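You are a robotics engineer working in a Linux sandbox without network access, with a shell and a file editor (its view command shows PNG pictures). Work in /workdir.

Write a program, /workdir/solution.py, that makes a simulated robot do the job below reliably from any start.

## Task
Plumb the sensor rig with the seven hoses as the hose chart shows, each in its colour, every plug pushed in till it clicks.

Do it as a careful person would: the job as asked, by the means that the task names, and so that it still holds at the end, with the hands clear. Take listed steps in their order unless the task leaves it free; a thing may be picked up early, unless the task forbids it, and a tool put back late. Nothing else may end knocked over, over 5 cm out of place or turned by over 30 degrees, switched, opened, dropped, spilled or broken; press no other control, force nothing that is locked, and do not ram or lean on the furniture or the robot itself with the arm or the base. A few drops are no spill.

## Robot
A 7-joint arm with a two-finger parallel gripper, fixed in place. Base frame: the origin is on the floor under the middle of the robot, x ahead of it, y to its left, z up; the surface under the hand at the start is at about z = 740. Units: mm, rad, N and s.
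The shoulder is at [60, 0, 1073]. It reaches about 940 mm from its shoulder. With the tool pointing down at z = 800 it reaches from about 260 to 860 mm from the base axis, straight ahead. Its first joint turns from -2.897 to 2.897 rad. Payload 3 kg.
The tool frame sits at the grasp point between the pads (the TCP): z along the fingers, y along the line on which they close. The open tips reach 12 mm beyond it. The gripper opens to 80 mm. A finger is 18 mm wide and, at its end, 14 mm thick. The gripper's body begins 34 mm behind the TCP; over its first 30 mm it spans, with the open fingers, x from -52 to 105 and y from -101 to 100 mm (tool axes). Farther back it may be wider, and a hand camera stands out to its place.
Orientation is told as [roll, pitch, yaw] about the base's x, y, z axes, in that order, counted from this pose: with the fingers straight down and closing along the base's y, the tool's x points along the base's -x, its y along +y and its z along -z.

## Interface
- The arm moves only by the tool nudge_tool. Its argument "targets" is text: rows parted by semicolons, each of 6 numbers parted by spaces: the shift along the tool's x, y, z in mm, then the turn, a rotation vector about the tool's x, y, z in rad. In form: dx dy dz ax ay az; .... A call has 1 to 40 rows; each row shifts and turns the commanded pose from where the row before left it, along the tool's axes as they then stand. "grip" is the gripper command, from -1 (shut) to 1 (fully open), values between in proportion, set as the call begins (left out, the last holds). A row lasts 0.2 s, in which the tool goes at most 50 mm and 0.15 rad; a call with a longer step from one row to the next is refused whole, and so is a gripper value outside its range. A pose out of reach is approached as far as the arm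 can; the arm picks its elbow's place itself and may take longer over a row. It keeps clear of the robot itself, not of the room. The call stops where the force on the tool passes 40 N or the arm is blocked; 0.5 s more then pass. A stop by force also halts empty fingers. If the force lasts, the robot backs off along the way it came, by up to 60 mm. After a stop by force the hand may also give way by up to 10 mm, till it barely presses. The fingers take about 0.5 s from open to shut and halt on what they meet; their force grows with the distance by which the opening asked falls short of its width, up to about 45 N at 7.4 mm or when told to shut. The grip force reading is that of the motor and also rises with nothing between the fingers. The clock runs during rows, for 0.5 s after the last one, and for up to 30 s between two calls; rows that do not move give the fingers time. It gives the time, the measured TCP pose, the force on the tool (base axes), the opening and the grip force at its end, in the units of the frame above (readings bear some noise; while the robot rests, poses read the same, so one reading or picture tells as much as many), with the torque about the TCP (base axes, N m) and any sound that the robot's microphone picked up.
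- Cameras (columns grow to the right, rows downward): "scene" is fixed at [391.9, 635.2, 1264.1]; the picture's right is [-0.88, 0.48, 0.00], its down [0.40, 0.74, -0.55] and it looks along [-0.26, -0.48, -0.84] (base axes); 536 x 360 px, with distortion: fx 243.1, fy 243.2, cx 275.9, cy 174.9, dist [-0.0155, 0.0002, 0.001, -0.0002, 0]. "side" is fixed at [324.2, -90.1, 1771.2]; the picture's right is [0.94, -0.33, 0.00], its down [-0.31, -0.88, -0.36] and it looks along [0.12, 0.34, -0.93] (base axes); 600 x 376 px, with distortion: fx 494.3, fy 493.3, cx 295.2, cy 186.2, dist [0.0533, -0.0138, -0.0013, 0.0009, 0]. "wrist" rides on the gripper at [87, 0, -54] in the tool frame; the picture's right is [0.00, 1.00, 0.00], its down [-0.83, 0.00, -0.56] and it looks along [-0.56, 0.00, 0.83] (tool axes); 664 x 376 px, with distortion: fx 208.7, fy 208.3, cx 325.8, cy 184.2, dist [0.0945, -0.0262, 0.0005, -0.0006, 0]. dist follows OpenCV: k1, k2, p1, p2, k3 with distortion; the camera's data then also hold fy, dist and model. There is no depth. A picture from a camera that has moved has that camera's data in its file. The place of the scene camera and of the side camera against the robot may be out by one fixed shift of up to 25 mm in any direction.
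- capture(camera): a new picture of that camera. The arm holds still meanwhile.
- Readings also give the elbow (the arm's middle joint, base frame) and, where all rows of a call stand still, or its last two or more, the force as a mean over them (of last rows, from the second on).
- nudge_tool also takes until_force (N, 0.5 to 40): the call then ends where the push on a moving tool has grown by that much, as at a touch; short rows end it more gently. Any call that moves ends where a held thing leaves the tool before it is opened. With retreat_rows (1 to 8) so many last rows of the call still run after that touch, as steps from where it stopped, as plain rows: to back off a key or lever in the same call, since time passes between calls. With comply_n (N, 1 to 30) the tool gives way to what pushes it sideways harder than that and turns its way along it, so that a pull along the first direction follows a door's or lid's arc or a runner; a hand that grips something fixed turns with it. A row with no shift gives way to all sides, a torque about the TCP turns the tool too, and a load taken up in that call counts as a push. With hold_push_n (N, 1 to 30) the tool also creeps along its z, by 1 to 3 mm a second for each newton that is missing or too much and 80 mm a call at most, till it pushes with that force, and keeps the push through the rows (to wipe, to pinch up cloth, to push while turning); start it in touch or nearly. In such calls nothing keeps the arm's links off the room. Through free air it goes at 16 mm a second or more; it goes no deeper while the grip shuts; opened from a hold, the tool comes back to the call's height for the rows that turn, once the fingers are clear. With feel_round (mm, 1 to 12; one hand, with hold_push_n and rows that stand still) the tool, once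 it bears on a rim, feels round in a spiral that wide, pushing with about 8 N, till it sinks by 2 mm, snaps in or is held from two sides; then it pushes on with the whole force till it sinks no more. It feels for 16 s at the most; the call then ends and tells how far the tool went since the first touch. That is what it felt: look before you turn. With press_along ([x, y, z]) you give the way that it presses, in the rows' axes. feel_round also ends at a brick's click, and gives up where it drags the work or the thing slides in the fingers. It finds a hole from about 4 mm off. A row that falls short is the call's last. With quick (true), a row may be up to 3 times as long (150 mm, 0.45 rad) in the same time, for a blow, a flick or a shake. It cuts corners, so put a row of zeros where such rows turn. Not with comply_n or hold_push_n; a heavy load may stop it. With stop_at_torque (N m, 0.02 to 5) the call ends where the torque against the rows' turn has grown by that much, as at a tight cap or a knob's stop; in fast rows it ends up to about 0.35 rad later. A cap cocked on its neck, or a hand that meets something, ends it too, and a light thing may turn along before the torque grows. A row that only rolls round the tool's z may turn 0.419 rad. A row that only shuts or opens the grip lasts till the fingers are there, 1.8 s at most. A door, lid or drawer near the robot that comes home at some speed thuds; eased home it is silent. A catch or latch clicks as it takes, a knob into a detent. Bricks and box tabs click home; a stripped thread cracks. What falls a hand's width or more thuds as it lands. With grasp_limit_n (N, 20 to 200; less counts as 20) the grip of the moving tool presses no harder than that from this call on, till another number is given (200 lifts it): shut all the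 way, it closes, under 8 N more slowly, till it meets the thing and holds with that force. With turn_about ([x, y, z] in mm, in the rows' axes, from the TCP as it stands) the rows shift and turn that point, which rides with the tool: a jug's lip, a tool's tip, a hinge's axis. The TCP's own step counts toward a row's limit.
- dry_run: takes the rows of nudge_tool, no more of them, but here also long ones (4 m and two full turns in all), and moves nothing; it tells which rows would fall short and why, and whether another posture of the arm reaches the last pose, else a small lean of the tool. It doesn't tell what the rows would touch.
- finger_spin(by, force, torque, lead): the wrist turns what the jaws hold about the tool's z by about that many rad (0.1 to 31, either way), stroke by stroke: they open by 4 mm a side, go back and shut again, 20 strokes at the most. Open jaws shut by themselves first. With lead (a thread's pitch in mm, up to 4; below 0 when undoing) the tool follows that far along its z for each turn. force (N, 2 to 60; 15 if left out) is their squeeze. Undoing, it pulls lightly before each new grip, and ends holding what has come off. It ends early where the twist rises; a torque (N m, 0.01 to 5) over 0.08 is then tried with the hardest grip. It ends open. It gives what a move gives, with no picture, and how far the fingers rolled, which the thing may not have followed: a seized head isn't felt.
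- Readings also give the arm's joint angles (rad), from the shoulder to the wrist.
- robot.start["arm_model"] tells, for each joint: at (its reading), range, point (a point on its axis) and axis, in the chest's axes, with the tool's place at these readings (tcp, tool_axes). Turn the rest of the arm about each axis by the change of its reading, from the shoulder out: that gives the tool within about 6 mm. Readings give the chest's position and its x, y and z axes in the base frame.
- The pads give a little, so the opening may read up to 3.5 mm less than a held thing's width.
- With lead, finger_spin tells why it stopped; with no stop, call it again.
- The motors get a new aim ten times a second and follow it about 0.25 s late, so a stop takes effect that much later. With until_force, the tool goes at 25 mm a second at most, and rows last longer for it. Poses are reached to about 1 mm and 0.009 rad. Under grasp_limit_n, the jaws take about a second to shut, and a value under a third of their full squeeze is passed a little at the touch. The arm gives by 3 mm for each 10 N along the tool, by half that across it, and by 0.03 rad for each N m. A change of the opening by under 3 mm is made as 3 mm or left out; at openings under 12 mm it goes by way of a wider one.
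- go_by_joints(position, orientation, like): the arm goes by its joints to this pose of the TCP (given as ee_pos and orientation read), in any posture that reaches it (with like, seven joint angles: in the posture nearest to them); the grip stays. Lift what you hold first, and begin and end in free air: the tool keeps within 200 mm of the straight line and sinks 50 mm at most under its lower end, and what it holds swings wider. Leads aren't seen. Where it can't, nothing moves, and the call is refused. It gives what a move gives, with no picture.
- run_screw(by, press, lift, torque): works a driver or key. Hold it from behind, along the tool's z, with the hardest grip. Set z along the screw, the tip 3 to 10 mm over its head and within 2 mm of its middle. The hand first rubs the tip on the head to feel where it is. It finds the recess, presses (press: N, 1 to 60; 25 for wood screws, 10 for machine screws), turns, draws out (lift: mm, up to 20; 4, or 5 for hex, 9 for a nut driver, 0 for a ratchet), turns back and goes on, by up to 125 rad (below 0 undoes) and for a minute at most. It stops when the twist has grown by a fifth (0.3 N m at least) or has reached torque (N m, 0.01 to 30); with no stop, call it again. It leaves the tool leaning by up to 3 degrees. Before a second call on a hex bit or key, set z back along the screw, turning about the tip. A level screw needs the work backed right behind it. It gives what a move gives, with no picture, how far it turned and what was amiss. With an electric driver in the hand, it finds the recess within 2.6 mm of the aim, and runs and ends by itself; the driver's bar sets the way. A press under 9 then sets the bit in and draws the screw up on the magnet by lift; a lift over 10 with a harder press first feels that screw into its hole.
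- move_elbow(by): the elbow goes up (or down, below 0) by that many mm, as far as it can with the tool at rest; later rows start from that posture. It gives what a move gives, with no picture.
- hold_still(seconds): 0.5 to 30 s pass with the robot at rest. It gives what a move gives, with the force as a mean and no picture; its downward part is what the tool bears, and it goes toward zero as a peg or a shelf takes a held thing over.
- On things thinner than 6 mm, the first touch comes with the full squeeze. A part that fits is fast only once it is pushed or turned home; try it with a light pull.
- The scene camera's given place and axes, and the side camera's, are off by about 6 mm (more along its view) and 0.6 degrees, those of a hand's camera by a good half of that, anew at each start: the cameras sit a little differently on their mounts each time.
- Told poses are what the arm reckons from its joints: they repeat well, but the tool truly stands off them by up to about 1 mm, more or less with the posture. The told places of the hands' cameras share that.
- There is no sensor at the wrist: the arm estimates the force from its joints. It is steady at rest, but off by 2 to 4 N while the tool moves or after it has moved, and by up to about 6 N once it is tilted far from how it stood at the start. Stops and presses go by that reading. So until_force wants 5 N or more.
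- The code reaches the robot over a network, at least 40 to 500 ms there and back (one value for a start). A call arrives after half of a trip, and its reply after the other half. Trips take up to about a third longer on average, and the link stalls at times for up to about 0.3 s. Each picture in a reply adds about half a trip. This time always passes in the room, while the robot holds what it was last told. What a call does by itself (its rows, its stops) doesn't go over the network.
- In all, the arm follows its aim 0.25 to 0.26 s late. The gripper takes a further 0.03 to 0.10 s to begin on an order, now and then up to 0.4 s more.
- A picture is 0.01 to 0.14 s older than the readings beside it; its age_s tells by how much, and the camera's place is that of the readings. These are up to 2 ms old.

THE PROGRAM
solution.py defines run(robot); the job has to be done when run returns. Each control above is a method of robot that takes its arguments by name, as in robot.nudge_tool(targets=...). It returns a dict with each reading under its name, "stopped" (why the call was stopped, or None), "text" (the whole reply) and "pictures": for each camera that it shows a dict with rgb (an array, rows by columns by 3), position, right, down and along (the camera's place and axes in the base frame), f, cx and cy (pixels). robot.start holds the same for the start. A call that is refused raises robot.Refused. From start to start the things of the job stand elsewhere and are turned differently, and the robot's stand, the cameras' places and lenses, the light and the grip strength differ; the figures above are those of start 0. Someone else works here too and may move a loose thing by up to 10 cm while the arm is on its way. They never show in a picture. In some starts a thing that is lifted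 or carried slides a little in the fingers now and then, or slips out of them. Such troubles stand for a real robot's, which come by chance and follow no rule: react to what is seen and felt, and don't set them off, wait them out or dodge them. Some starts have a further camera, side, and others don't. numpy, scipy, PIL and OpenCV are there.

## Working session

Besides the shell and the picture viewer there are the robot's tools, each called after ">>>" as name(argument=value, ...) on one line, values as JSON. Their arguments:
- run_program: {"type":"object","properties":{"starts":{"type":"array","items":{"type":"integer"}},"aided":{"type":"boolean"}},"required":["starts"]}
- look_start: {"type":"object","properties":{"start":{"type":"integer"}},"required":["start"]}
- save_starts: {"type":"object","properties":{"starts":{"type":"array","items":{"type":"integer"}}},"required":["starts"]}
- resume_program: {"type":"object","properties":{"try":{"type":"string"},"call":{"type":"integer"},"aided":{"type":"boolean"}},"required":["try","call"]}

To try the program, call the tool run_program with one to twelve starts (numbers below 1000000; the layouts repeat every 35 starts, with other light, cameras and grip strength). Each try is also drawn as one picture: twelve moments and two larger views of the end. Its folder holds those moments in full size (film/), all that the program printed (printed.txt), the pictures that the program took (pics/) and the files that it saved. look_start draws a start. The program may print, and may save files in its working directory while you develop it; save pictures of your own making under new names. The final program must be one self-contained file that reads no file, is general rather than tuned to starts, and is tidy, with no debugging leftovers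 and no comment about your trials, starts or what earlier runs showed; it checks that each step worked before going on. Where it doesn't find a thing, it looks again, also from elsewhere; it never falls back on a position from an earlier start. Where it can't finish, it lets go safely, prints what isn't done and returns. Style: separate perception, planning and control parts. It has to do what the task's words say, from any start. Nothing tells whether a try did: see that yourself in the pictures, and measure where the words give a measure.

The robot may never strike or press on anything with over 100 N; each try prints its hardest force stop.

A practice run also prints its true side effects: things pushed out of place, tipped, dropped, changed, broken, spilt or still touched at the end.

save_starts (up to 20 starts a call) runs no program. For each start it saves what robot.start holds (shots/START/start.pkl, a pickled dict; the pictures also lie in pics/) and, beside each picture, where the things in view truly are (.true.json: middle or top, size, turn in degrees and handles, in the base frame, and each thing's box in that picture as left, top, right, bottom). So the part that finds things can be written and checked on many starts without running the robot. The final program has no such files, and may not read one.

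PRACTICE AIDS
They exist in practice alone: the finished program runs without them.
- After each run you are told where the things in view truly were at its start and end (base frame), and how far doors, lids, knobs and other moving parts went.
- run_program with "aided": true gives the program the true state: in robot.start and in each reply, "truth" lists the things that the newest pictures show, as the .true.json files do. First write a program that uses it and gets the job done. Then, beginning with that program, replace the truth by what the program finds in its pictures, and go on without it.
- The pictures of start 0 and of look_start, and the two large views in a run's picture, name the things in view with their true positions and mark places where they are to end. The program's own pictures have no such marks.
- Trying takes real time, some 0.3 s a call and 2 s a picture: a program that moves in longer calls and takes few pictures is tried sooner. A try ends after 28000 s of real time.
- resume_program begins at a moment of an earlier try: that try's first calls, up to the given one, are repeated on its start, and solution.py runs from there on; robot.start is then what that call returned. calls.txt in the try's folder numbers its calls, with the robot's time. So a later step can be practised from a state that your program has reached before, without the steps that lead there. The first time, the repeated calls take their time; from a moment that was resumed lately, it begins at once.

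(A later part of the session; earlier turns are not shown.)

```bash
cd /workdir; cat src/b_see.py
```

```text
# ======================================================================================
# Perception
# ======================================================================================

class View:
    """A picture with its camera.

    `error` is the camera's shift and turn on its mount, `gains` undo its colour cast, `pose` is that
    of the hand it rides on, and `covers` are the corner points of the hand's parts in front of it.
    """

    def __init__(self, picture, error=np.zeros(6), gains=np.ones(3), pose=None, covers=()):
        self.picture, self.gains, self.pose, self.covers = picture, gains, pose, covers
        self.rgb = picture["rgb"]
        self._likeness = {}
        u, _, vt = np.linalg.svd(np.column_stack([picture[k] for k in ("right", "down", "along")]))
        self.told_axes = u @ vt
        self.focal = np.array([picture["f"], picture.get("fy", picture["f"])])
        self.middle = np.array([picture["cx"], picture["cy"]])
        self.lens = picture.get("dist", [0.0] * 5)
        self.correct(error)

    def correct(self, error):
        self.position = np.array(self.picture["position"], float) + self.told_axes @ error[:3]
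        self.axes = self.told_axes @ Rotation.from_rotvec(error[3:]).as_matrix()

    def project(self, points):
        """Pixels of points (..., 3); what lies behind the camera lands far outside the picture."""
        local = (points - self.position) @ self.axes
        depth = np.maximum(local[..., 2], 1.0)
        x, y = local[..., 0] / depth, local[..., 1] / depth
        r2 = x * x + y * y
        k1, k2, p1, p2, k3 = self.lens[:5]
        gain = 1 + r2 * (k1 + r2 * (k2 + r2 * k3))
        pixels = np.stack([x * gain + 2 * p1 * x * y + p2 * (r2 + 2 * x * x),
                           y * gain + 2 * p2 * x * y + p1 * (r2 + 2 * y * y)], -1)
        pixels = pixels * self.focal + self.middle
        pixels[r2 > 3.3] = -1000.0
        return pixels

    def shows(self, points, border=0):
        pixels = self.project(points)
        size = np.array(self.rgb.shape[1::-1])
        return np.all((pixels >= border) & (pixels <= size - 1 - border), axis=-1)

    def sample(self, image, points, outside=0.0):
        """Values of an image of this view at the pixels of points (..., 3)."""
        pixels = self.project(points).astype(np.float32)
        rows = pixels.reshape(-1, pixels.shape[-2], 2)
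        values = cv2.remap(image, rows, None, cv2.INTER_LINEAR, borderValue=outside)
        return values.reshape(pixels.shape[:-1] + image.shape[2:])

    def likeness(self, colour):
        """An image that is about 1 higher on a hose of this colour than around it; NaN if covered."""
        if colour not in self._likeness:
            rgb = cv2.GaussianBlur(self.rgb * self.gains, (0, 0), 0.6).astype(np.float32)
            r, g, b = np.moveaxis(rgb / (rgb.max(-1, keepdims=True) + 10), -1, 0)
            if colour == "white":
                image = np.log(rgb.min(-1) + 25) / 0.35
            else:
                image = {"red": (r - g - (g - b).clip(0)) / 0.55, "yellow": (np.minimum(r, g) - b - 0.1) / 0.45,
                         "blue": (b - g - 0.04) / 0.4, "green": (g - np.maximum(r, b)) / 0.42}[colour].clip(0, 1.1)
            for corners in self.covers:
                pixels = self.project(self.pose.to_base(corners)).astype(np.int32)
                cv2.fillConvexPoly(image, cv2.convexHull(pixels[pixels[:, 0] > -1000]), float("nan"))
            self._likeness[colour] = image
        return self._likeness[colour]

    def colour_at(self, colour, points):
        return self.sample(self.likeness(colour), points, np.nan)


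def level_grid(centre, half_x, half_y, step):
    """Points (rows along y, columns along x, 3) of a level rectangle."""
    x, y = np.meshgrid(np.arange(-half_x, half_x + step / 2, step),
                       np.arange(-half_y, half_y + step / 2, step))
    return np.stack([x, y, np.zeros_like(x)], -1) + centre


def find_rig(view):
    """Search a view for the pattern of the orange port caps; gives (caps matched, rig)."""
    step, pad = 3.0, 80
    red, green, blue = np.moveaxis(view.rgb.astype(np.float32), -1, 0)
    orange = np.minimum(red - green, 2.5 * (green - blue) + 10).clip(0) / (red + green + blue + 40)
    grid = level_grid(np.array([540.0, 0.0, BENCH_Z]), 450, 750, step)
    caps = {}
    for height in {port[2] for port in PORTS.values()}:
        seen = cv2.GaussianBlur(view.sample(orange, grid + UP * height), (0, 0), 1.3)
        spots = cv2.GaussianBlur(cv2.morphologyEx(seen, cv2.MORPH_TOPHAT, np.ones((9, 9))), (0, 0), 1)
        caps[height] = np.pad(((spots - 0.01) / 0.05).clip(0, 1), pad)
    rows, columns = grid.shape[:2]
    best = (0.0, None)
    for yaw in deg(np.arange(-180, 180, 2.0)):
        votes = np.zeros((rows, columns), np.float32)
        for x, y, height in Rig(np.zeros(3), yaw).to_base(list(PORTS.values())):
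            row, column = round(y / step) + pad, round(x / step) + pad
            votes += caps[round(height, 1)][row:row + rows, column:column + columns]
        _, score, _, (column, row) = cv2.minMaxLoc(cv2.GaussianBlur(votes, (0, 0), 1))
        if score > best[0]:
            best = (score, Rig(grid[row, column], yaw))
    return best


def match_port(view, guess, reach):
    """Find an empty port's ring within `reach` of a guess; gives (likeness, place on its level)."""
    step, half = 0.4, 6.4
    if not view.shows(guess[None], 8)[0]:
        return 0.0, guess
    radius = np.linalg.norm(level_grid(np.zeros(3), half, half, step), axis=-1)
    ring = cv2.GaussianBlur((radius > 3.2).astype(np.float32), (0, 0), 1.3)
    warmth = view.rgb[..., 0].astype(np.float32) - view.rgb[..., 2]
    patch = view.sample(warmth, level_grid(guess, reach + half, reach + half, step))
    scores = cv2.matchTemplate(patch, ring, cv2.TM_CCOEFF_NORMED, mask=(radius < 6.2).astype(np.float32))
    scores = np.nan_to_num(scores, posinf=0, neginf=0)
    _, score, _, (column, row) = cv2.minMaxLoc(scores)
    if min(row, column) == 0 or max(row, column) == len(scores) - 1:
        return 0.0, guess

    def peak(before, after):
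        return 0.5 * (before - after) / min(before - 2 * score + after, -1e-6)

    x = column + peak(scores[row, column - 1], scores[row, column + 1])
    y = row + peak(scores[row - 1, column], scores[row + 1, column])
    return score, guess + np.array([x * step - reach, y * step - reach, 0.0])


def fit_rig(views, rig, error, free_camera, names=tuple(PORTS)):
    """Refine the rig's pose, and the camera's mounting if free, from the empty ports in the views.

    Gives (rig, camera error, number of sightings that agree).
    """
    values = np.r_[rig.origin, rig.yaw, error]
    first = values.copy()
    slack = np.r_[30, 30, 0.15, 0.2, 1.5, 1.5, 1.5, 0.002, 0.002, 0.002]
    if not free_camera:
        slack[2], slack[4:] = 0.01, slack[4:] * 1e-4
    agreeing = 0
    for reach in (16.0, 6.0, 4.0):
        sightings = []
        for view in views:
            view.correct(values[4:])
            found = {name: match_port(view, Rig(values[:3], values[3]).port(name), reach) for name in names}
            found = {name: place for name, (score, place) in found.items() if score > 0.75}
            if found:
                pixels = view.project(np.array(list(found.values())))
                sightings.append((view, np.array([PORTS[name] for name in found]), pixels))
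        if not sightings:
            return rig, error, 0

        def misfit(scaled):
            trial = first + scaled * slack
            misses = []
            for view, ports, pixels in sightings:
                view.correct(trial[4:])
                misses.append((view.project(Rig(trial[:3], trial[3]).to_base(ports)) - pixels).ravel())
            return np.r_[np.concatenate(misses), 0.4 * scaled]

        result = least_squares(misfit, (values - first) / slack, loss="soft_l1", f_scale=0.5)
        values = first + result.x * slack
        agreeing = int(np.sum(np.linalg.norm(result.fun[:-10].reshape(-1, 2), axis=1) < 1.5))
    for view in views:
        view.correct(values[4:])
    return Rig(values[:3], values[3]), values[4:], agreeing


def colour_gains(views, rig):
    """The factors that make the top of the rig's grey block read neutral."""
    top = rig.to_base(level_grid(UP * BLOCKS[1][4], 50, 50, 5))
    pixels = np.concatenate([view.sample(view.rgb, top)[view.shows(top)] for view in views])
    grey = np.median(pixels, axis=0)
    return grey.mean() / grey


def known_mean(values, axis=None, unknown=np.nan):
    """The mean of the values that are not NaN."""
    known = np.isfinite(values)
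    count = known.sum(axis)
    return np.where(count > 0, np.where(known, values, 0).sum(axis) / np.maximum(count, 1), unknown)


def barrel_outline(plug, eye, grow):
    """Points on the outline of a barrel, enlarged by `grow`, as seen from `eye`.

    Gives four rows: the two sides, then the end at the tip and the end at the hose.
    """
    ray = unit(plug.centre - eye)
    side = unit(np.cross(plug.axis, ray))
    bulge = np.cross(plug.axis, side) * np.sign(plug.axis @ ray)
    along = np.outer(np.linspace(-9.5, 9.5, 6), plug.axis)
    angles = deg([-58, -48, -38, 38, 48, 58])
    radius, half = BARREL_RADIUS + grow, BARREL_HALF + grow
    end = half * plug.axis + radius * (np.outer(np.sin(angles), side) + np.outer(np.cos(angles), bulge))
    return plug.centre + np.stack([along + radius * side, along - radius * side, end, -end])


def outline_contrasts(view, colour, plug, width):
    """How much more of the colour lies inside than outside the four parts of a plug's outline."""
    rings = np.stack([barrel_outline(plug, view.position, grow) for grow in (-width, width)])
    inner, outer = view.colour_at(colour, rings)
    return known_mean((inner - outer).clip(-0.5, 1.5), axis=1)


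def outline_match(views, colour, plug, width):
    return known_mean(np.array([outline_contrasts(view, colour, plug, width) for view in views]), 0, 0.0).mean()


def barrel_score(views, colour, plug):
    """How well the views, which may disagree a little, show an evenly coloured barrel at this place."""
    slips = level_grid(np.zeros(3), 2.4, 2.4, 1.2).reshape(-1, 1, 3)
    scores = []
    for view in views:
        core, inside, around = (view.colour_at(colour, slips + barrel_outline(plug, view.position, grow).reshape(-1, 3))
                                for grow in (-5.5, -3, 2.5))
        inside = np.hstack([core, inside])
        seen = np.isfinite(inside).all(axis=1) & (np.isfinite(around).mean(axis=1) > 0.7)
        if seen.mean() > 0.5:
            dimmest, brightest = np.percentile(inside[seen], [15, 85], axis=1)
            set_off = np.minimum(1.0, dimmest - np.nanpercentile(around[seen], 75, axis=1))
            scores.append(np.max(set_off - (brightest - dimmest - 0.6).clip(0)))
    return float(np.mean(scores)) if scores else 0.0


def hose_behind(views, colour, plug):
    """How clearly a hose leaves the end of the plug that is taken for its rear; middling if that is hidden."""
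    scores = []
    for view in views:
        side = unit(np.cross(plug.axis, plug.centre - view.position))
        behind = plug.centre - np.outer([24, 27, 30, 33, 36], plug.axis)
        fan = view.colour_at(colour, behind[:, None] + np.outer(np.arange(-9, 9.1, 1.5), side))
        scores.append(known_mean(fan[:, 2:-2].max(axis=1) - np.median(fan, axis=1)))
    return known_mean(np.array(scores), unknown=0.5)


def fit_plug(views, colour, guess, rests_at=None, widths=(2.2, 1.2)):
    """Fit a plug to its outlines in the views, lying flat at the height `rests_at` if that is given."""
    def plug_at(values):
        rise, z = (0.0, rests_at) if rests_at is not None else (values[3] / 12, values[4])
        return Plug(np.r_[values[:2], z], level(values[2] / 12) * np.cos(rise) + UP * np.sin(rise))

    values = np.r_[guess.centre[:2], 12 * heading_of(guess.axis), 12 * np.arcsin(guess.axis[2]), guess.centre[2]]
    values = values[:3 if rests_at is not None else 5]
    for width in widths:
        simplex = values + np.vstack([np.zeros(len(values)), np.eye(len(values)) * max(width, 0.8)])
        options = {"initial_simplex": simplex, "xatol": 0.06 * width, "fatol": 0.002 * width ** 2}
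        values = minimize(lambda trial: -outline_match(views, colour, plug_at(trial), width), values,
                          method="Nelder-Mead", options=options).x
    return plug_at(values)


def barrel_kernels(angle, step):
    """Averaging kernels for three strips inside a flat barrel and four strips around it."""
    grid = level_grid(np.zeros(3), 20, 20, step)
    along, across = grid @ level(angle), grid @ level(angle + np.pi / 2)

    def strip(along_at, along_half, across_at, across_half):
        weights = ((along_half - np.abs(along - along_at)) / step + 0.5).clip(0, 1)
        weights *= ((across_half - np.abs(across - across_at)) / step + 0.5).clip(0, 1)
        return (weights / weights.sum()).astype(np.float32)

    return ([strip(0, 9, offset, 1.5) for offset in (-3.7, 0, 3.7)],
            [strip(0, 9, offset, 1.5) for offset in (-10, 10)]
            + [(strip(end, 2, -6, 1.5) + strip(end, 2, 6, 1.5)) / 2 for end in (-17.5, 17.5)])


def barrel_guesses(views, colour, rig, centre, reach, heights):
    """Rough places of barrels around a point, the likeliest first."""
    step = 2.0
    angles = deg(np.arange(0, 180, 15))
    kernels = [barrel_kernels(angle, step) for angle in angles]
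    grid = level_grid(centre * [1, 1, 0], reach + 20, reach + 20, step)
    scores = np.zeros((len(heights), len(angles)) + grid.shape[:2], np.float32)
    for i, height in enumerate(heights):
        maps = [view.colour_at(colour, grid + UP * height) for view in views]
        seen = [cv2.erode(np.isfinite(m).astype(np.uint8), np.ones((11, 11)), borderValue=0) for m in maps]
        for image, valid in zip(maps, seen):
            image = np.nan_to_num(image, nan=float(known_mean(image, unknown=0.0)))
            for j, (inside, around) in enumerate(kernels):
                contrast = (np.min([cv2.filter2D(image, -1, kernel) for kernel in inside], axis=0)
                            - np.max([cv2.filter2D(image, -1, kernel) for kernel in around], axis=0))
                scores[i, j] += contrast.clip(-0.3, 1) * valid
        scores[i] /= np.maximum(np.sum(seen, axis=0), 1 if len(heights) < 3 else 2)
        scores[i][:, rig.floor(grid) > height - 3] = 0
    best = scores.max(axis=(0, 1))
    guesses = []
    while len(guesses) < 10:
        _, score, _, (column, row) = cv2.minMaxLoc(best)
        if score < 0.25:
            break
        i, j = np.unravel_index(scores[:, :, row, column].argmax(), scores.shape[:2])
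        guesses.append(Plug(grid[row, column] + UP * heights[i], level(angles[j])))
        cv2.circle(best, (column, row), 6, 0.0, -1)
    return guesses


def rest_plug(views, colour, guess, rig):
    """Fit a loose plug; one that is about level with the bench or a mat is taken to lie flat on it."""
    heights = rig.origin[2] + BARREL_RADIUS + np.array([0.0, MAT])
    if guess.centre[2] > heights[1] + 1:
        guess = fit_plug(views, colour, guess)
        if guess.centre[2] > heights[1] + 6:
            return guess
    return max((fit_plug(views, colour, guess, height) for height in heights),
               key=lambda plug: outline_match(views, colour, plug, 1.2))


def measure_plug(close, distant, colour, guess, rig, as_supplied):
    """Fit a plug in close views from its side and from above; once moved, its hose may prop up its rear."""
    rough = rest_plug(distant + close, colour, guess, rig)
    plug = fit_plug(close, colour, rough, widths=(2.2, 1.2, 0.8, 0.5))
    if outline_match(close[:1], colour, plug, 1.2) < 0.35:
        plug = rough
    rise, on_mat = np.degrees(np.arcsin(plug.axis[2])), rig.origin[2] + MAT + BARREL_RADIUS
    if as_supplied or (-5 < rise < 13 and plug.centre[2] < on_mat + 4):
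        plug = fit_plug(close[1:], colour, plug, plug.centre[2] if abs(rise) < 14 else on_mat)
    return plug


def is_plug(views, colour, plug, rig):
    """Whether a fitted barrel is a loose plug; much else is white, so a white one has to show its hose."""
    return (barrel_score(views, colour, plug) > 0.6 and abs(plug.axis[2]) < 0.85
            and -4 < plug.centre[2] - BARREL_RADIUS - rig.floor(plug.centre) < 40
            and (colour != "white" or hose_behind(views, colour, plug) > 0.45))


def loose_plugs(views, colour, rig, centre, reach, on_rig):
    """The plugs of a colour that lie within `reach` of a point."""
    heights = rig.origin[2] + BARREL_RADIUS + MAT * np.arange(9 if on_rig else 2)
    plugs = []
    for guess in barrel_guesses(views, colour, rig, centre, reach, heights):
        if all(np.linalg.norm(guess.centre - other.centre) > 18 for other in plugs):
            plug = rest_plug(views, colour, guess, rig)
            plug = max(plug, replace(plug, axis=-plug.axis), key=lambda facing: hose_behind(views, colour, facing))
            if is_plug(views, colour, plug, rig) and all(np.linalg.norm(plug.centre - other.centre) > 14 for other in plugs):
                plugs.append(plug)
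    return plugs


def held_match(view, hold, offsets):
    """How well a view shows the held plug when that is shifted by offsets (along, across).

    In the hand's shade a plug may be darker or lighter than what is behind it, so any step in
    colour counts for an edge; steps along the barrel count against it.
    """
    image = cv2.GaussianBlur(np.log(view.rgb.astype(np.float32) + 15), (0, 0), 0.8)

    def colours(points):
        places = hold.centre + (offsets[:, None] + points.reshape(-1, 2)) @ np.array([hold.axis, [0, 1, 0]])
        return view.sample(image, view.pose.to_base(places)).reshape(len(offsets), *points.shape[:2], 3)

    def strength(steps):
        return np.tanh(np.linalg.norm(steps, axis=-1) / 0.5).reshape(len(offsets), -1).mean(axis=1)

    ends = np.array([PLUG_EDGES, PLUG_EDGES * [1, -1]]).reshape(-1, 2, 2)
    way = ends[:, 1:] - ends[:, :1]
    normals = 0.6 * way[..., ::-1] * [1, -1] / np.linalg.norm(way, axis=-1, keepdims=True)
    edges = ends[:, :1] + way * np.linspace(0, 1, 5)[:, None]
    barrel = colours(level_grid(np.zeros(3), 10, 4, 2)[..., :2])
    return strength((colours(edges + normals) - colours(edges - normals)).mean(axis=2)) - 0.7 * strength(np.diff(barrel, axis=2))


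def fit_held(views, hold):
    """Find how far a held plug has slid along its axis, and its place across it; gives (score, hold)."""
    best = np.zeros(2)
    for reach, step in (((21, 2.5), 0.5), ((0.6, 0.6), 0.1)):
        offsets = best + level_grid(np.zeros(3), *reach, step).reshape(-1, 3)[:, :2]
        scores = np.mean([held_match(view, hold, offsets) for view in views], axis=0)
        scores -= 0.04 * np.tanh((offsets[:, 0] / 6) ** 2)
        best = offsets[scores.argmax()]
    return float(scores.max()), replace(hold, centre=hold.centre + best[0] * hold.axis + [0, best[1], 0])
```

```bash
cd /workdir; cat src/c_plan.py src/d_arm.py
```

```text
# ======================================================================================
# Planning
# ======================================================================================

OPENING = 27.0          # wide enough for a barrel, narrow enough to pass beside the next one
TRAVEL_Z = 925.0        # above the arches of the plugged hoses
FREE_Z = 975.0          # no plugged hose can be pulled up so far
HANGING_Z = 1080.0      # a held hose hangs free of the bench
CROSSING_Z = 1200.0     # it hangs free of the rig and its hoses
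HOSE_REACH = 255.0      # how far the ends of a hose can be drawn apart without pulling on a port
LAY_DISTANCE = 220.0    # from a port to where the far plug of its hose is laid
FULL_STRETCH = 700.0    # from the shoulder to the wrist
LEAST_LEAN = deg(29)    # of a hold that can be swung upright in a port

# What stands around the rig, in its frame: the chart that leans behind it and a bin on its right.
CHART_FACE = np.array([(160 + 0.36 * z, y, z) for y in range(-330, 221, 15) for z in range(0, 311, 15)])
BIN = level_grid(np.array([120.0, -620.0, 130.0]), 120, 120, 20).reshape(-1, 3)


def ring(centre, radius):
    return np.array([centre + radius * level(angle) for angle in deg(np.arange(0, 360, 45))])


def distance_to_segments(point, segments):
    """The level distance from a point to the nearest of some segments."""
    distances = [np.inf]
    for start, end in segments:
        way, offset = (end - start)[:2], (point - start)[:2]
        distances.append(np.linalg.norm(offset - way * np.clip(offset @ way / (way @ way), 0, 1)))
    return min(distances)


def hose_span(plug):
    """The stretch that a plug and its half of a folded hose take up on a mat."""
    return plug.centre + TIP * plug.axis, plug.centre - 160 * plug.axis


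class Obstacles:
    """Points on everything rigid that the hand could meet."""

    def __init__(self, rig, seated, lying, mats):
        tops = [np.stack(np.meshgrid(np.linspace(x0, x1, (x1 - x0) // 8), np.linspace(y0, y1, (y1 - y0) // 8), top), -1)
                for x0, x1, y0, y1, top in BLOCKS]
        beside_mats = mats.outside(rig.to_base(CHART_FACE * [0, 1, 0] + CHART_FACE[0] * [1, 0, 0])) > 130
        points = [rig.to_base(part.reshape(-1, 3)) for part in tops + [CHART_FACE[beside_mats], BIN]]
        points += [ring(rig.port(name), 8) for name in PORTS]
        points += [ring(rig.port(name) + UP * height, radius)
                   for name in seated for height, radius in ((12, 6.5), (24, 6.5), (33, 3))]
        for plug in lying:
            side = unit(np.cross(plug.axis, UP))
            points.append([plug.centre + along * plug.axis + BARREL_RADIUS * out
                           for along in (-12, -4, 4, 12) for out in (side, UP, -side)])
        self.points = np.concatenate(points)
        self.ground = rig.origin[2] + MAT
        self._planes = {}

    def clearance(self, pose, opening):
        """How far the hand stays from everything; the fingers, which have to go close, get 4 mm extra."""
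        if opening not in self._planes:
            self._planes[opening] = [np.unique(ConvexHull(part).equations.round(6), axis=0)
                                     for part in finger_corners(opening) + list(HAND)]
        near = pose.to_tool(self.points[np.linalg.norm(self.points - pose.position, axis=1) < 340])
        gaps = [(near @ planes[:, :3].T + planes[:, 3]).max(axis=1).min(initial=99) for planes in self._planes[opening]]
        above_ground = pose.to_base(np.concatenate(HAND))[:, 2].min() - self.ground + MAT
        return min(gaps[0] + 4, gaps[1] + 4, above_ground, *gaps[2:])


def crowding(clearance):
    return 3 * max(0.0, 9 - clearance)


def stretch(position, axes):
    """How far the wrist is from the shoulder with the tool at this place."""
    way = position - WRIST * axes[:, 2] - SHOULDER
    along = way @ axes[:, 2]
    return np.hypot(along, np.sqrt(max(0.0, way @ way - along ** 2)) - 88)


def wrist_angle(pose):
    """About where the last joint stands at a pose, with the elbow up."""
    axes = pose.axes
    way = pose.position - WRIST * axes[:, 2] - SHOULDER
    length = np.clip(stretch(pose.position, axes), 100, FOREARM + UPPER_ARM - 5)
    dip = np.arccos((FOREARM ** 2 + length ** 2 - UPPER_ARM ** 2) / (2 * FOREARM * length)) - np.arcsin(unit(way)[2])
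    x, y, _ = (level(heading_of(way)) * np.cos(dip) - UP * np.sin(dip)) @ axes
    return WRIST_STOP - np.pi + wrap(np.arctan2(y, -x) - WRIST_STOP + np.pi)


def near_wrist_stop(pose):
    """A cost that grows as a pose nears the angles that the last joint cannot take."""
    margin = abs(np.degrees(wrap(wrist_angle(pose) - WRIST_STOP)))
    return max(0.0, 35 - margin) + 4 * max(0.0, 24 - margin)


def unwound(pose, wrist=None):
    """A pose's heading, counted so that turning between two of them avoids the wrist's stop."""
    by_wrist = heading_of(pose.position) + np.pi - (wrist_angle(pose) if wrist is None else wrist)
    return by_wrist + wrap(pose.heading - by_wrist)


def overreach(pose):
    """A cost that grows as the arm has to stretch for a pose."""
    length = stretch(pose.position, pose.axes)
    return 0.5 * max(0.0, length - 650) + 5 * max(0.0, length - FULL_STRETCH)


def leaned_into_reach(position, axes):
    """The tool's axes, leaned away from the shoulder as far as it takes to reach a place."""
    if stretch(position, axes) <= FULL_STRETCH + 5:
        return axes
    outward = unit(position - SHOULDER)
    hinge, most = unit(np.cross(axes[:, 2], outward)), max(0.0, np.arccos(axes[:, 2] @ outward) - deg(25))

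    def leaned(angle):
        return Rotation.from_rotvec(angle * hinge).as_matrix() @ axes

    def excess(angle):
        return stretch(position, leaned(angle)) - FULL_STRETCH - 5

    return leaned(most if excess(most) > 0 else brentq(excess, 0, most))


def viewing(point, heading, tilt, distance):
    """The pose from which the hand's camera looks at a point."""
    return Pose.placing(CAMERA + CAMERA_LOOKS * distance, point, heading, tilt)


def lying_hold(lean):
    """The hold on a lying plug, with the fingertips just clear of the ground."""
    axis, down = np.array([np.cos(lean), 0, np.sin(lean)]), np.array([-np.sin(lean), 0, np.cos(lean)])
    depth = 12 * np.cos(lean) + 9 * abs(np.sin(lean)) - BARREL_RADIUS + 1
    return Hold(5 * max(0.0, lean / deg(45)) * axis + depth * down, lean)


def grasp(plug, lean, skew=0.0):
    """The pose that takes a lying plug, and the hold it gives."""
    hold = lying_hold(lean)
    return Pose.placing(hold.centre, plug.centre, heading_of(plug.axis) + skew, -lean - np.arcsin(plug.axis[2])), hold


def ground_gap(plug, pose):
    """How far the fingertips of a grasp are above the ground that the plug rests on."""
    sine, cosine = abs(plug.axis[2]), np.linalg.norm(plug.axis[:2])
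    ground = plug.centre[2] - max(BARREL_HALF * sine + BARREL_RADIUS * cosine, (TIP - BALL) * sine + BALL)
    return pose.to_base(finger_corners(OPENING)[0])[:, 2].min() - ground


def plan_grasps(plug, obstacles):
    """The free ways to take a plug as (cost, pose, hold), the best first."""
    options = []
    for lean, skew in itertools.product((45, 40, 35, 30, 15, 0, -15), (0, 10, -10, 20, -20)):
        pose, hold = grasp(plug, deg(lean), deg(skew))
        clearance = obstacles.clearance(pose, OPENING)
        if clearance > 1 and abs(pose.tilt) < deg(55) and stretch(pose.position, pose.axes) < FULL_STRETCH - 3:
            cost = 45 - lean + 100 * (hold.lean < LEAST_LEAN) + 0.9 * abs(skew) + crowding(clearance + 4)
            options.append((cost + overreach(pose) + 0.2 * near_wrist_stop(pose), pose, hold))
    return sorted(options, key=lambda option: option[0])


def side_looks(pose, obstacles):
    """Poses beside a grasp from which the camera sees whether the plug lies flat, the freest first."""
    left = level(pose.heading + np.pi / 2)
    looks = [pose.shifted(UP * height + left * side) for height, side in ((70, 110), (70, -110), (120, 130), (120, -130))]
    room = [min(obstacles.clearance(look, OPENING), 60) - 0.3 * look.position[2] for look in looks]
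    return [looks[i] for i in np.argsort(room)[::-1] if obstacles.clearance(looks[i], OPENING) > 15]


def firm_hold(tilt):
    """The hold on a plug that stands upright well inside the pads of a hand with this tilt."""
    return Hold(np.array([-2.0, 0.0, 11.5]), np.pi / 2 - tilt)


@dataclass
class Insertion:
    """The poses with the slanted tip just short of the port's post, with the plug turned upright
    against the post, with the plug home, and with the plug home in a firm hold."""
    at_post: Pose
    turned: Pose
    home: Pose
    firm: Pose

    @staticmethod
    def into(port, hold, heading, tilt):
        upright = hold.upright(tilt)
        touching = port - (POST_RADIUS + BALL) * level(heading) - 3.5 * UP
        against_riding_up = np.interp(hold.lean, deg([30, 45]), [2.5, 0]) * UP
        return Insertion(Pose.placing(hold.ball, touching - against_riding_up - 4.5 * level(heading), heading, tilt),
                         Pose.placing(upright.ball, touching, heading, tilt),
                         Pose.placing(upright.centre, port + UP * BARREL_HALF, heading, tilt),
                         Pose.placing(firm_hold(tilt).centre, port + UP * BARREL_HALF, heading, tilt))


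def insertions(port, hold, obstacles):
    """The free ways to plug into a port as (cost, insertion)."""
    options = []
    for heading, tilt in itertools.product(deg(np.arange(0, 360, 10)), (10, 15, 20, 25, 30)):
        insertion = Insertion.into(port, hold, heading, deg(tilt))
        clearance = obstacles.clearance(insertion.home, 22.0)
        if clearance > 1 and stretch(insertion.home.position, insertion.home.axes) < FULL_STRETCH - 8:
            clearance = min(clearance, obstacles.clearance(insertion.at_post, 12.0) + 2,
                            obstacles.clearance(insertion.firm, 22.0) + 1)
            if clearance > 1:
                options.append((1.2 * abs(tilt - 21) + crowding(clearance) + near_wrist_stop(insertion.home), insertion))
    return options


def off_line(heading, trailing):
    """By how many degrees a hand with this heading is turned from having the hose trail behind it."""
    return np.degrees(wrap(heading - trailing - np.pi))


def dragging(heading, trailing, curl):
    """A cost for how much plugging in with this heading drags at a far plug that is laid towards `trailing`.

    A hose keeps the curl that it was supplied with; a turn against the curl does little harm.
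    """
    turn = off_line(heading, trailing)
    with_curl = np.maximum(0, turn * curl - 15) if curl else 0.6 * np.maximum(0, abs(turn) - 30)
    return 0.1 * abs(turn) + with_curl + 0.7 * np.maximum(0, abs(turn) - 80)


def over_the_hoses(goal, hold, anchor):
    """The pose above a goal that is as high over the other hoses as the held one allows."""
    if anchor is None:
        return goal.at_height(TRAVEL_Z - 15)
    span = goal.to_base(hold.centre - 25 * hold.axis) - anchor - 34 * UP
    rise = np.sqrt(max(0.0, HOSE_REACH ** 2 - span[:2] @ span[:2])) - span[2]
    return goal.at_height(np.clip(goal.position[2] + rise, TRAVEL_Z - 15, FREE_Z + 15))


def hemmed_in(plug, obstacles, spare):
    """A cost that grows as a lying plug has less room among the spare hoses and rigid things."""
    spans = [hose_span(other) for other in spare]
    room = min(distance_to_segments(plug.centre + along * plug.axis, spans) for along in (-30, 10, 50))
    steep, shallow = (grasp(plug, deg(lean))[0] for lean in (35, 45))
    return (3 * max(0.0, 50 - room) + 0.2 * max(0.0, 100 - room)
            + crowding(obstacles.clearance(steep.shifted(-10 * plug.axis), OPENING))
            + 0.3 * crowding(obstacles.clearance(shallow, OPENING)))


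class Mats:
    """The parts of the two mats that the hoses took up: flat ground to lay plugs on."""

    def __init__(self, rig, plugs):
        self.height = rig.origin[2] + MAT + BARREL_RADIUS
        self.edges = []
        for on_left in (True, False):
            side = [plug for plug in plugs if (rig.to_rig(plug.centre)[1] > 0) == on_left]
            if side:
                behind = -unit(sum(plug.axis * np.sign(plug.axis @ (rig.origin - plug.centre)) for plug in side))
                corners = np.concatenate([ring(plug.centre + way * behind, 10) for plug in side for way in (0, 140)])
                self.edges.append(ConvexHull(corners[:, :2]).equations)
        if not self.edges:
            raise Trouble("no hoses were found")

    def outside(self, points):
        """How far points lie off the mats."""
        return np.min([(points[..., :2] @ edges[:, :2].T + edges[:, 2]).max(axis=-1) for edges in self.edges], axis=0)

    def cost_of_lying(self, centre, heading, obstacles, spare):
        """How hard it would be to take up a plug that is laid down here, and that plug.

        The hose may spring aside as it is let go, so the places to its left and right count too.
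        """
        plug, *sprung = (Plug(np.r_[(centre + 55 * side * level(heading + np.pi / 2))[:2], self.height],
                              level(heading + side * deg(25))) for side in (0, 1, -1))
        cost = 2 * max(0.0, self.outside(centre) + 15)
        if cost < 150:
            steep, shallow = (grasp(plug, deg(lean))[0] for lean in (35, 45))
            cost += hemmed_in(plug, obstacles, spare) + 0.4 * near_wrist_stop(steep) + overreach(shallow)
        if cost > 150:
            return 150 + cost, plug
        return cost + 0.3 * sum(min(150, hemmed_in(other, obstacles, spare)) for other in sprung), plug


def plan_lay_out(rig, ways_in, taken, curl, mats, obstacles, spare):
    """Choose the port to be plugged first and where the far plug of the hose is laid meanwhile.

    `ways_in` holds the insertions for each of the hose's two ports. Gives (cost, port, far plug).
    """
    options = []
    for name, other in itertools.permutations(ways_in):
        port, second = rig.port(name), rig.port(other)
        costs, headings = np.array([(cost, way.home.heading) for cost, way in ways_in[name]] or [(500, 0)]).T
        for heading in deg(np.arange(0, 360, 3)):
            cost, plug = mats.cost_of_lying(port + LAY_DISTANCE * level(heading), heading, obstacles, spare)
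            line = port + np.outer(np.arange(0, LAY_DISTANCE, 10), level(heading))
            twist = abs(unwound(Pose(second, heading_of(second - port), 0)) - unwound(Pose(plug.centre, heading, 0)))
            effort = (40 * np.mean(rig.floor(line) > rig.origin[2]) + 12 * twist
                      + 0.02 * np.linalg.norm(plug.centre - taken.centre))
            options.append((cost + effort + np.min(costs + dragging(headings, heading, curl)), name, plug))
    return min(options, key=lambda option: option[0])


def plan_set_down(plug, anchor, mats, obstacles, spare):
    """A handier place for an awkward plug, near where it lay and, if plugged, within its hose's reach."""
    options = []
    for heading in deg(np.arange(0, 360, 10)):
        if anchor is None:
            places = [(plug.centre + distance * level(heading), heading_of(plug.axis) + deg(turn))
                      for distance in (50, 100, 150, 200, 260) for turn in (-90, -45, 0, 45, 90)]
        else:
            places = [(anchor + distance * level(heading), heading) for distance in (180, 200, 220)]
        for centre, facing in places:
            cost, place = mats.cost_of_lying(centre, facing, obstacles, spare)
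            effort = 0.05 * np.linalg.norm(place.centre - plug.centre) + 4 * (1 - place.axis @ plug.axis)
            options.append((cost + effort, place))
    return min(options, key=lambda option: option[0])[1]


def facing_rig(plug, rig):
    return plug.axis @ unit(rig.origin - plug.centre)


def has_twin(plug, plugs, rig):
    """Whether a plug still lies as supplied: beside the other end of its hose, facing the rig."""
    return facing_rig(plug, rig) > 0.3 and any(
        other is not plug and other.axis @ plug.axis > 0.85 and np.linalg.norm(other.centre - plug.centre) < 60
        for other in plugs)


def curl_of(plug, plugs):
    """1 or -1 if the other end of a plug's hose lies alongside on its left or right, else 0."""
    for other in plugs:
        if other.axis @ plug.axis > 0.85 and 20 < np.linalg.norm(other.centre - plug.centre) < 45:
            return np.sign(np.cross(plug.axis, other.centre - plug.centre)[2])
    return 0


# ======================================================================================
# Control
# ======================================================================================

# Ways to shed a hose from the hand: ahead and left in mm, tilt and turn in degrees.
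ESCAPES = ((-40, 0, 15, 0), (-40, 0, 15, 0), (0, 50, 0, -30), (0, -100, 0, 60), (60, 50, -30, -30),
           (50, 0, -30, 0), (-30, 50, 30, 45), (-30, -100, 30, -90), (0, 50, -30, 45), (0, 0, 0, 0))


class Trouble(Exception):
    """A step that did not work out."""


class Arm:
    """The robot's controls in terms of poses."""

    def __init__(self, robot):
        self.robot = robot
        self.reading = robot.start
        self.aim = self.pose.position
        self.clicked = False
        self.popped = False

    def note(self, reply):
        """Keep a reply's readings and sounds."""
        if "ee_pos" in reply and "orientation" in reply:
            self.reading = reply
        self.clicked |= "snap" in str(reply.get("heard"))
        self.popped |= "pop" in str(reply.get("heard"))
        return reply

    @property
    def axes(self):
        return Rotation.from_euler("xyz", self.reading["orientation"]).as_matrix() @ np.diag([-1.0, 1.0, -1.0])

    @property
    def pose(self):
        axes = self.axes
        return Pose(np.array(self.reading["ee_pos"], float),
                    np.arctan2(axes[0, 1], -axes[1, 1]), np.arctan2(-axes[2, 0], -axes[2, 2]))

    @property
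    def force(self):
        return np.array(self.reading.get("mean force") or self.reading["force"], float)

    @property
    def width(self):
        return self.reading["grip_width"]

    @property
    def wound_heading(self):
        """The hand's heading, counted on as the wrist has turned."""
        return unwound(self.pose, self.reading["joint angles"][6])

    def _rows(self, poses, step, turn):
        """Rows that lead through the poses in steps of at most `step` and `turn`."""
        rows, position, axes = [], self.aim, self.axes
        start = np.r_[position, self.wound_heading, self.pose.tilt]
        for pose in poses:
            turning = wrap(pose.heading - start[3])
            if abs(turning) > deg(10) or near_wrist_stop(pose) == 0:
                turning = unwound(pose) - start[3]
            change = np.r_[pose.position - start[:3], turning, pose.tilt - start[4]]
            count = int(max(1, np.ceil(np.linalg.norm(change[:3]) / step), np.ceil(np.linalg.norm(change[3:]) / turn)))
            for stage in start + np.outer(np.arange(1, count + 1) / count, change):
                way = stage[:3] - position
                twist = Rotation.from_matrix(axes.T @ leaned_into_reach(stage[:3], tool_axes(*stage[3:]))).as_rotvec()
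                parts = int(np.linalg.norm(twist) / (1.05 * turn)) + 1
                for _ in range(parts):
                    rows.append(np.r_[axes.T @ way, twist] / parts)
                    axes = axes @ Rotation.from_rotvec(twist / parts).as_matrix()
                position = stage[:3]
            start = start + change
        return rows

    @staticmethod
    def _text(rows):
        return "; ".join(" ".join("%.5f" % value for value in row) for row in rows)

    def _send(self, rows, end, **options):
        """Run rows that end at the position `end`; tells whether all of them ran."""
        for first in range(0, len(rows), 40):
            if self.note(self.robot.nudge_tool(targets=self._text(rows[first:first + 40]), **options))["stopped"]:
                self.aim = self.pose.position
                return False
        self.aim = end
        return True

    def reaches(self, *poses):
        if stretch(poses[-1].position, poses[-1].axes) > FULL_STRETCH + 5:
            return False
        return "every row is in reach" in self.robot.dry_run(targets=self._text(self._rows(poses, 250, 0.7)[:40]))

    def feel(self, *poses, speed=20.0, force=7.0, **options):
        """Move slowly through poses; tells whether something was touched on the way."""
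        return not self._send(self._rows(poses, speed * 0.2, 0.05), poses[-1].position, until_force=force, **options)

    def move(self, *poses, speed=240.0, **options):
        """Move through free air."""
        ran = self._send(self._rows(poses, speed * 0.2, 0.14), poses[-1].position, **options)
        miss = self.pose.position - self.aim
        self.aim = self.aim + miss * (1.0 if np.linalg.norm(miss) > 3 else 0.4)
        wanted = leaned_into_reach(poses[-1].position, poses[-1].axes)
        if not ran or np.linalg.norm(miss) > 12 or (self.axes * wanted).sum() < 2.98:
            raise Trouble(self.reading["stopped"] or "a pose was out of reach")

    def shift(self, *shifts, rest=0, **options):
        """Shift the commanded pose by one vector a row, then stand still for `rest` rows."""
        rows = [np.r_[self.axes.T @ shift, 0, 0, 0] for shift in shifts] + [np.zeros(6)] * rest
        return self._send(rows, self.aim + np.sum(shifts, axis=0), **options)

    def rock(self, turn, point, shift):
        """Turn the hand about a point of the room while shifting it; tells whether nothing stopped it."""
        row = np.r_[self.axes.T @ shift, self.axes.T @ turn] / 3
        return self._send([row] * 3, self.aim + shift + np.cross(turn, self.aim - point),
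                          turn_about=self.pose.to_tool(point).tolist())

    def grip(self, opening, **options):
        self.shift(rest=1, grip=opening / 40 - 1, **options)

    def unfold(self):
        """Bring the arm by its joints back into an easy posture, high over the bench."""
        self.shift(*[UP * np.clip(HANGING_Z - 40 - self.pose.position[2], 0, 160) / 4] * 4)
        bearing = heading_of(self.pose.position)
        posture = [bearing, -0.25, 0.0, 2.4, 0.0, 1.0, -0.8]
        for radius, height in ((450, HANGING_Z), (520, HANGING_Z + 60), (400, HANGING_Z - 40)):
            try:
                self.note(self.robot.go_by_joints(position=(radius * level(bearing) + UP * height).tolist(),
                                                  orientation=[0.0, 0.0, float(wrap(bearing + 0.8))], like=posture))
                break
            except self.robot.Refused:
                continue
        self.aim = self.pose.position

    @property
    def skew(self):
        """How far the shoulder has turned away from the hand."""
        return abs(wrap(self.reading["joint angles"][0] - heading_of(self.pose.position - WRIST * self.axes[:, 2] - SHOULDER)))

    def raise_elbow(self):
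        """The elbow wanders off to a side as the hand turns, which brings joints to their stops."""
        if self.skew > 0.35:
            self.note(self.robot.move_elbow(by=250))

    def withdraw(self):
        """Rise from among the hoses, backing out from under any that has caught on the hand."""
        for ahead, left, tilt, turn in ESCAPES:
            here = self.pose
            if here.position[2] > FREE_Z - 10 or not self.feel(here.at_height(FREE_Z), speed=25, force=9):
                return
            here = self.pose.shifted(UP * -10)
            aside = here.shifted(ahead * level(here.heading) + left * level(here.heading + np.pi / 2))
            self.feel(here, replace(aside, heading=here.heading + deg(turn), tilt=np.clip(here.tilt + deg(tilt), -0.8, 0.9)), speed=25)
        raise Trouble("the hand is caught in the hoses")

    def over(self, pose):
        """The way to a pose above the hoses: straight up from here if need be, then across."""
        here = self.pose
        rise = [here.at_height(TRAVEL_Z)] if here.position[2] < TRAVEL_Z - 10 else []
        return rise + [pose.at_height(max(TRAVEL_Z, pose.position[2]))]


class Eye:
    """The hand's camera."""

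    def __init__(self, arm):
        self.arm = arm
        self.error = np.zeros(6)
        self.gains = np.ones(3)

    def look(self):
        picture = self.arm.note(self.arm.robot.capture(camera="wrist"))["pictures"]["wrist"]
        return View(picture, self.error, self.gains, self.arm.pose, finger_corners(self.arm.width) + [PALM_EDGE])

    def look_from(self, *choices):
        """A view from the first of some poses that is in reach."""
        for pose in choices:
            way = self.arm.over(pose)
            if self.arm.reaches(*way):
                self.arm.move(*way)
                return self.look()
        raise Trouble("no place to look from is in reach")

    def look_over(self, point, offsets, turn=0.0):
        """Views of a point from the robot's side, the hand offset (outward, sideways) for each."""
        outward = heading_of(point)
        return [self.look_from(*[
            viewing(point + (out - back) * level(outward) + side * level(outward + np.pi / 2),
                    outward + np.pi + turn + deg(twist), deg(-12), 280)
            for twist in (0, 45, -45) for back in (0, 60, 120, 200, 280)]) for out, side in offsets]
```

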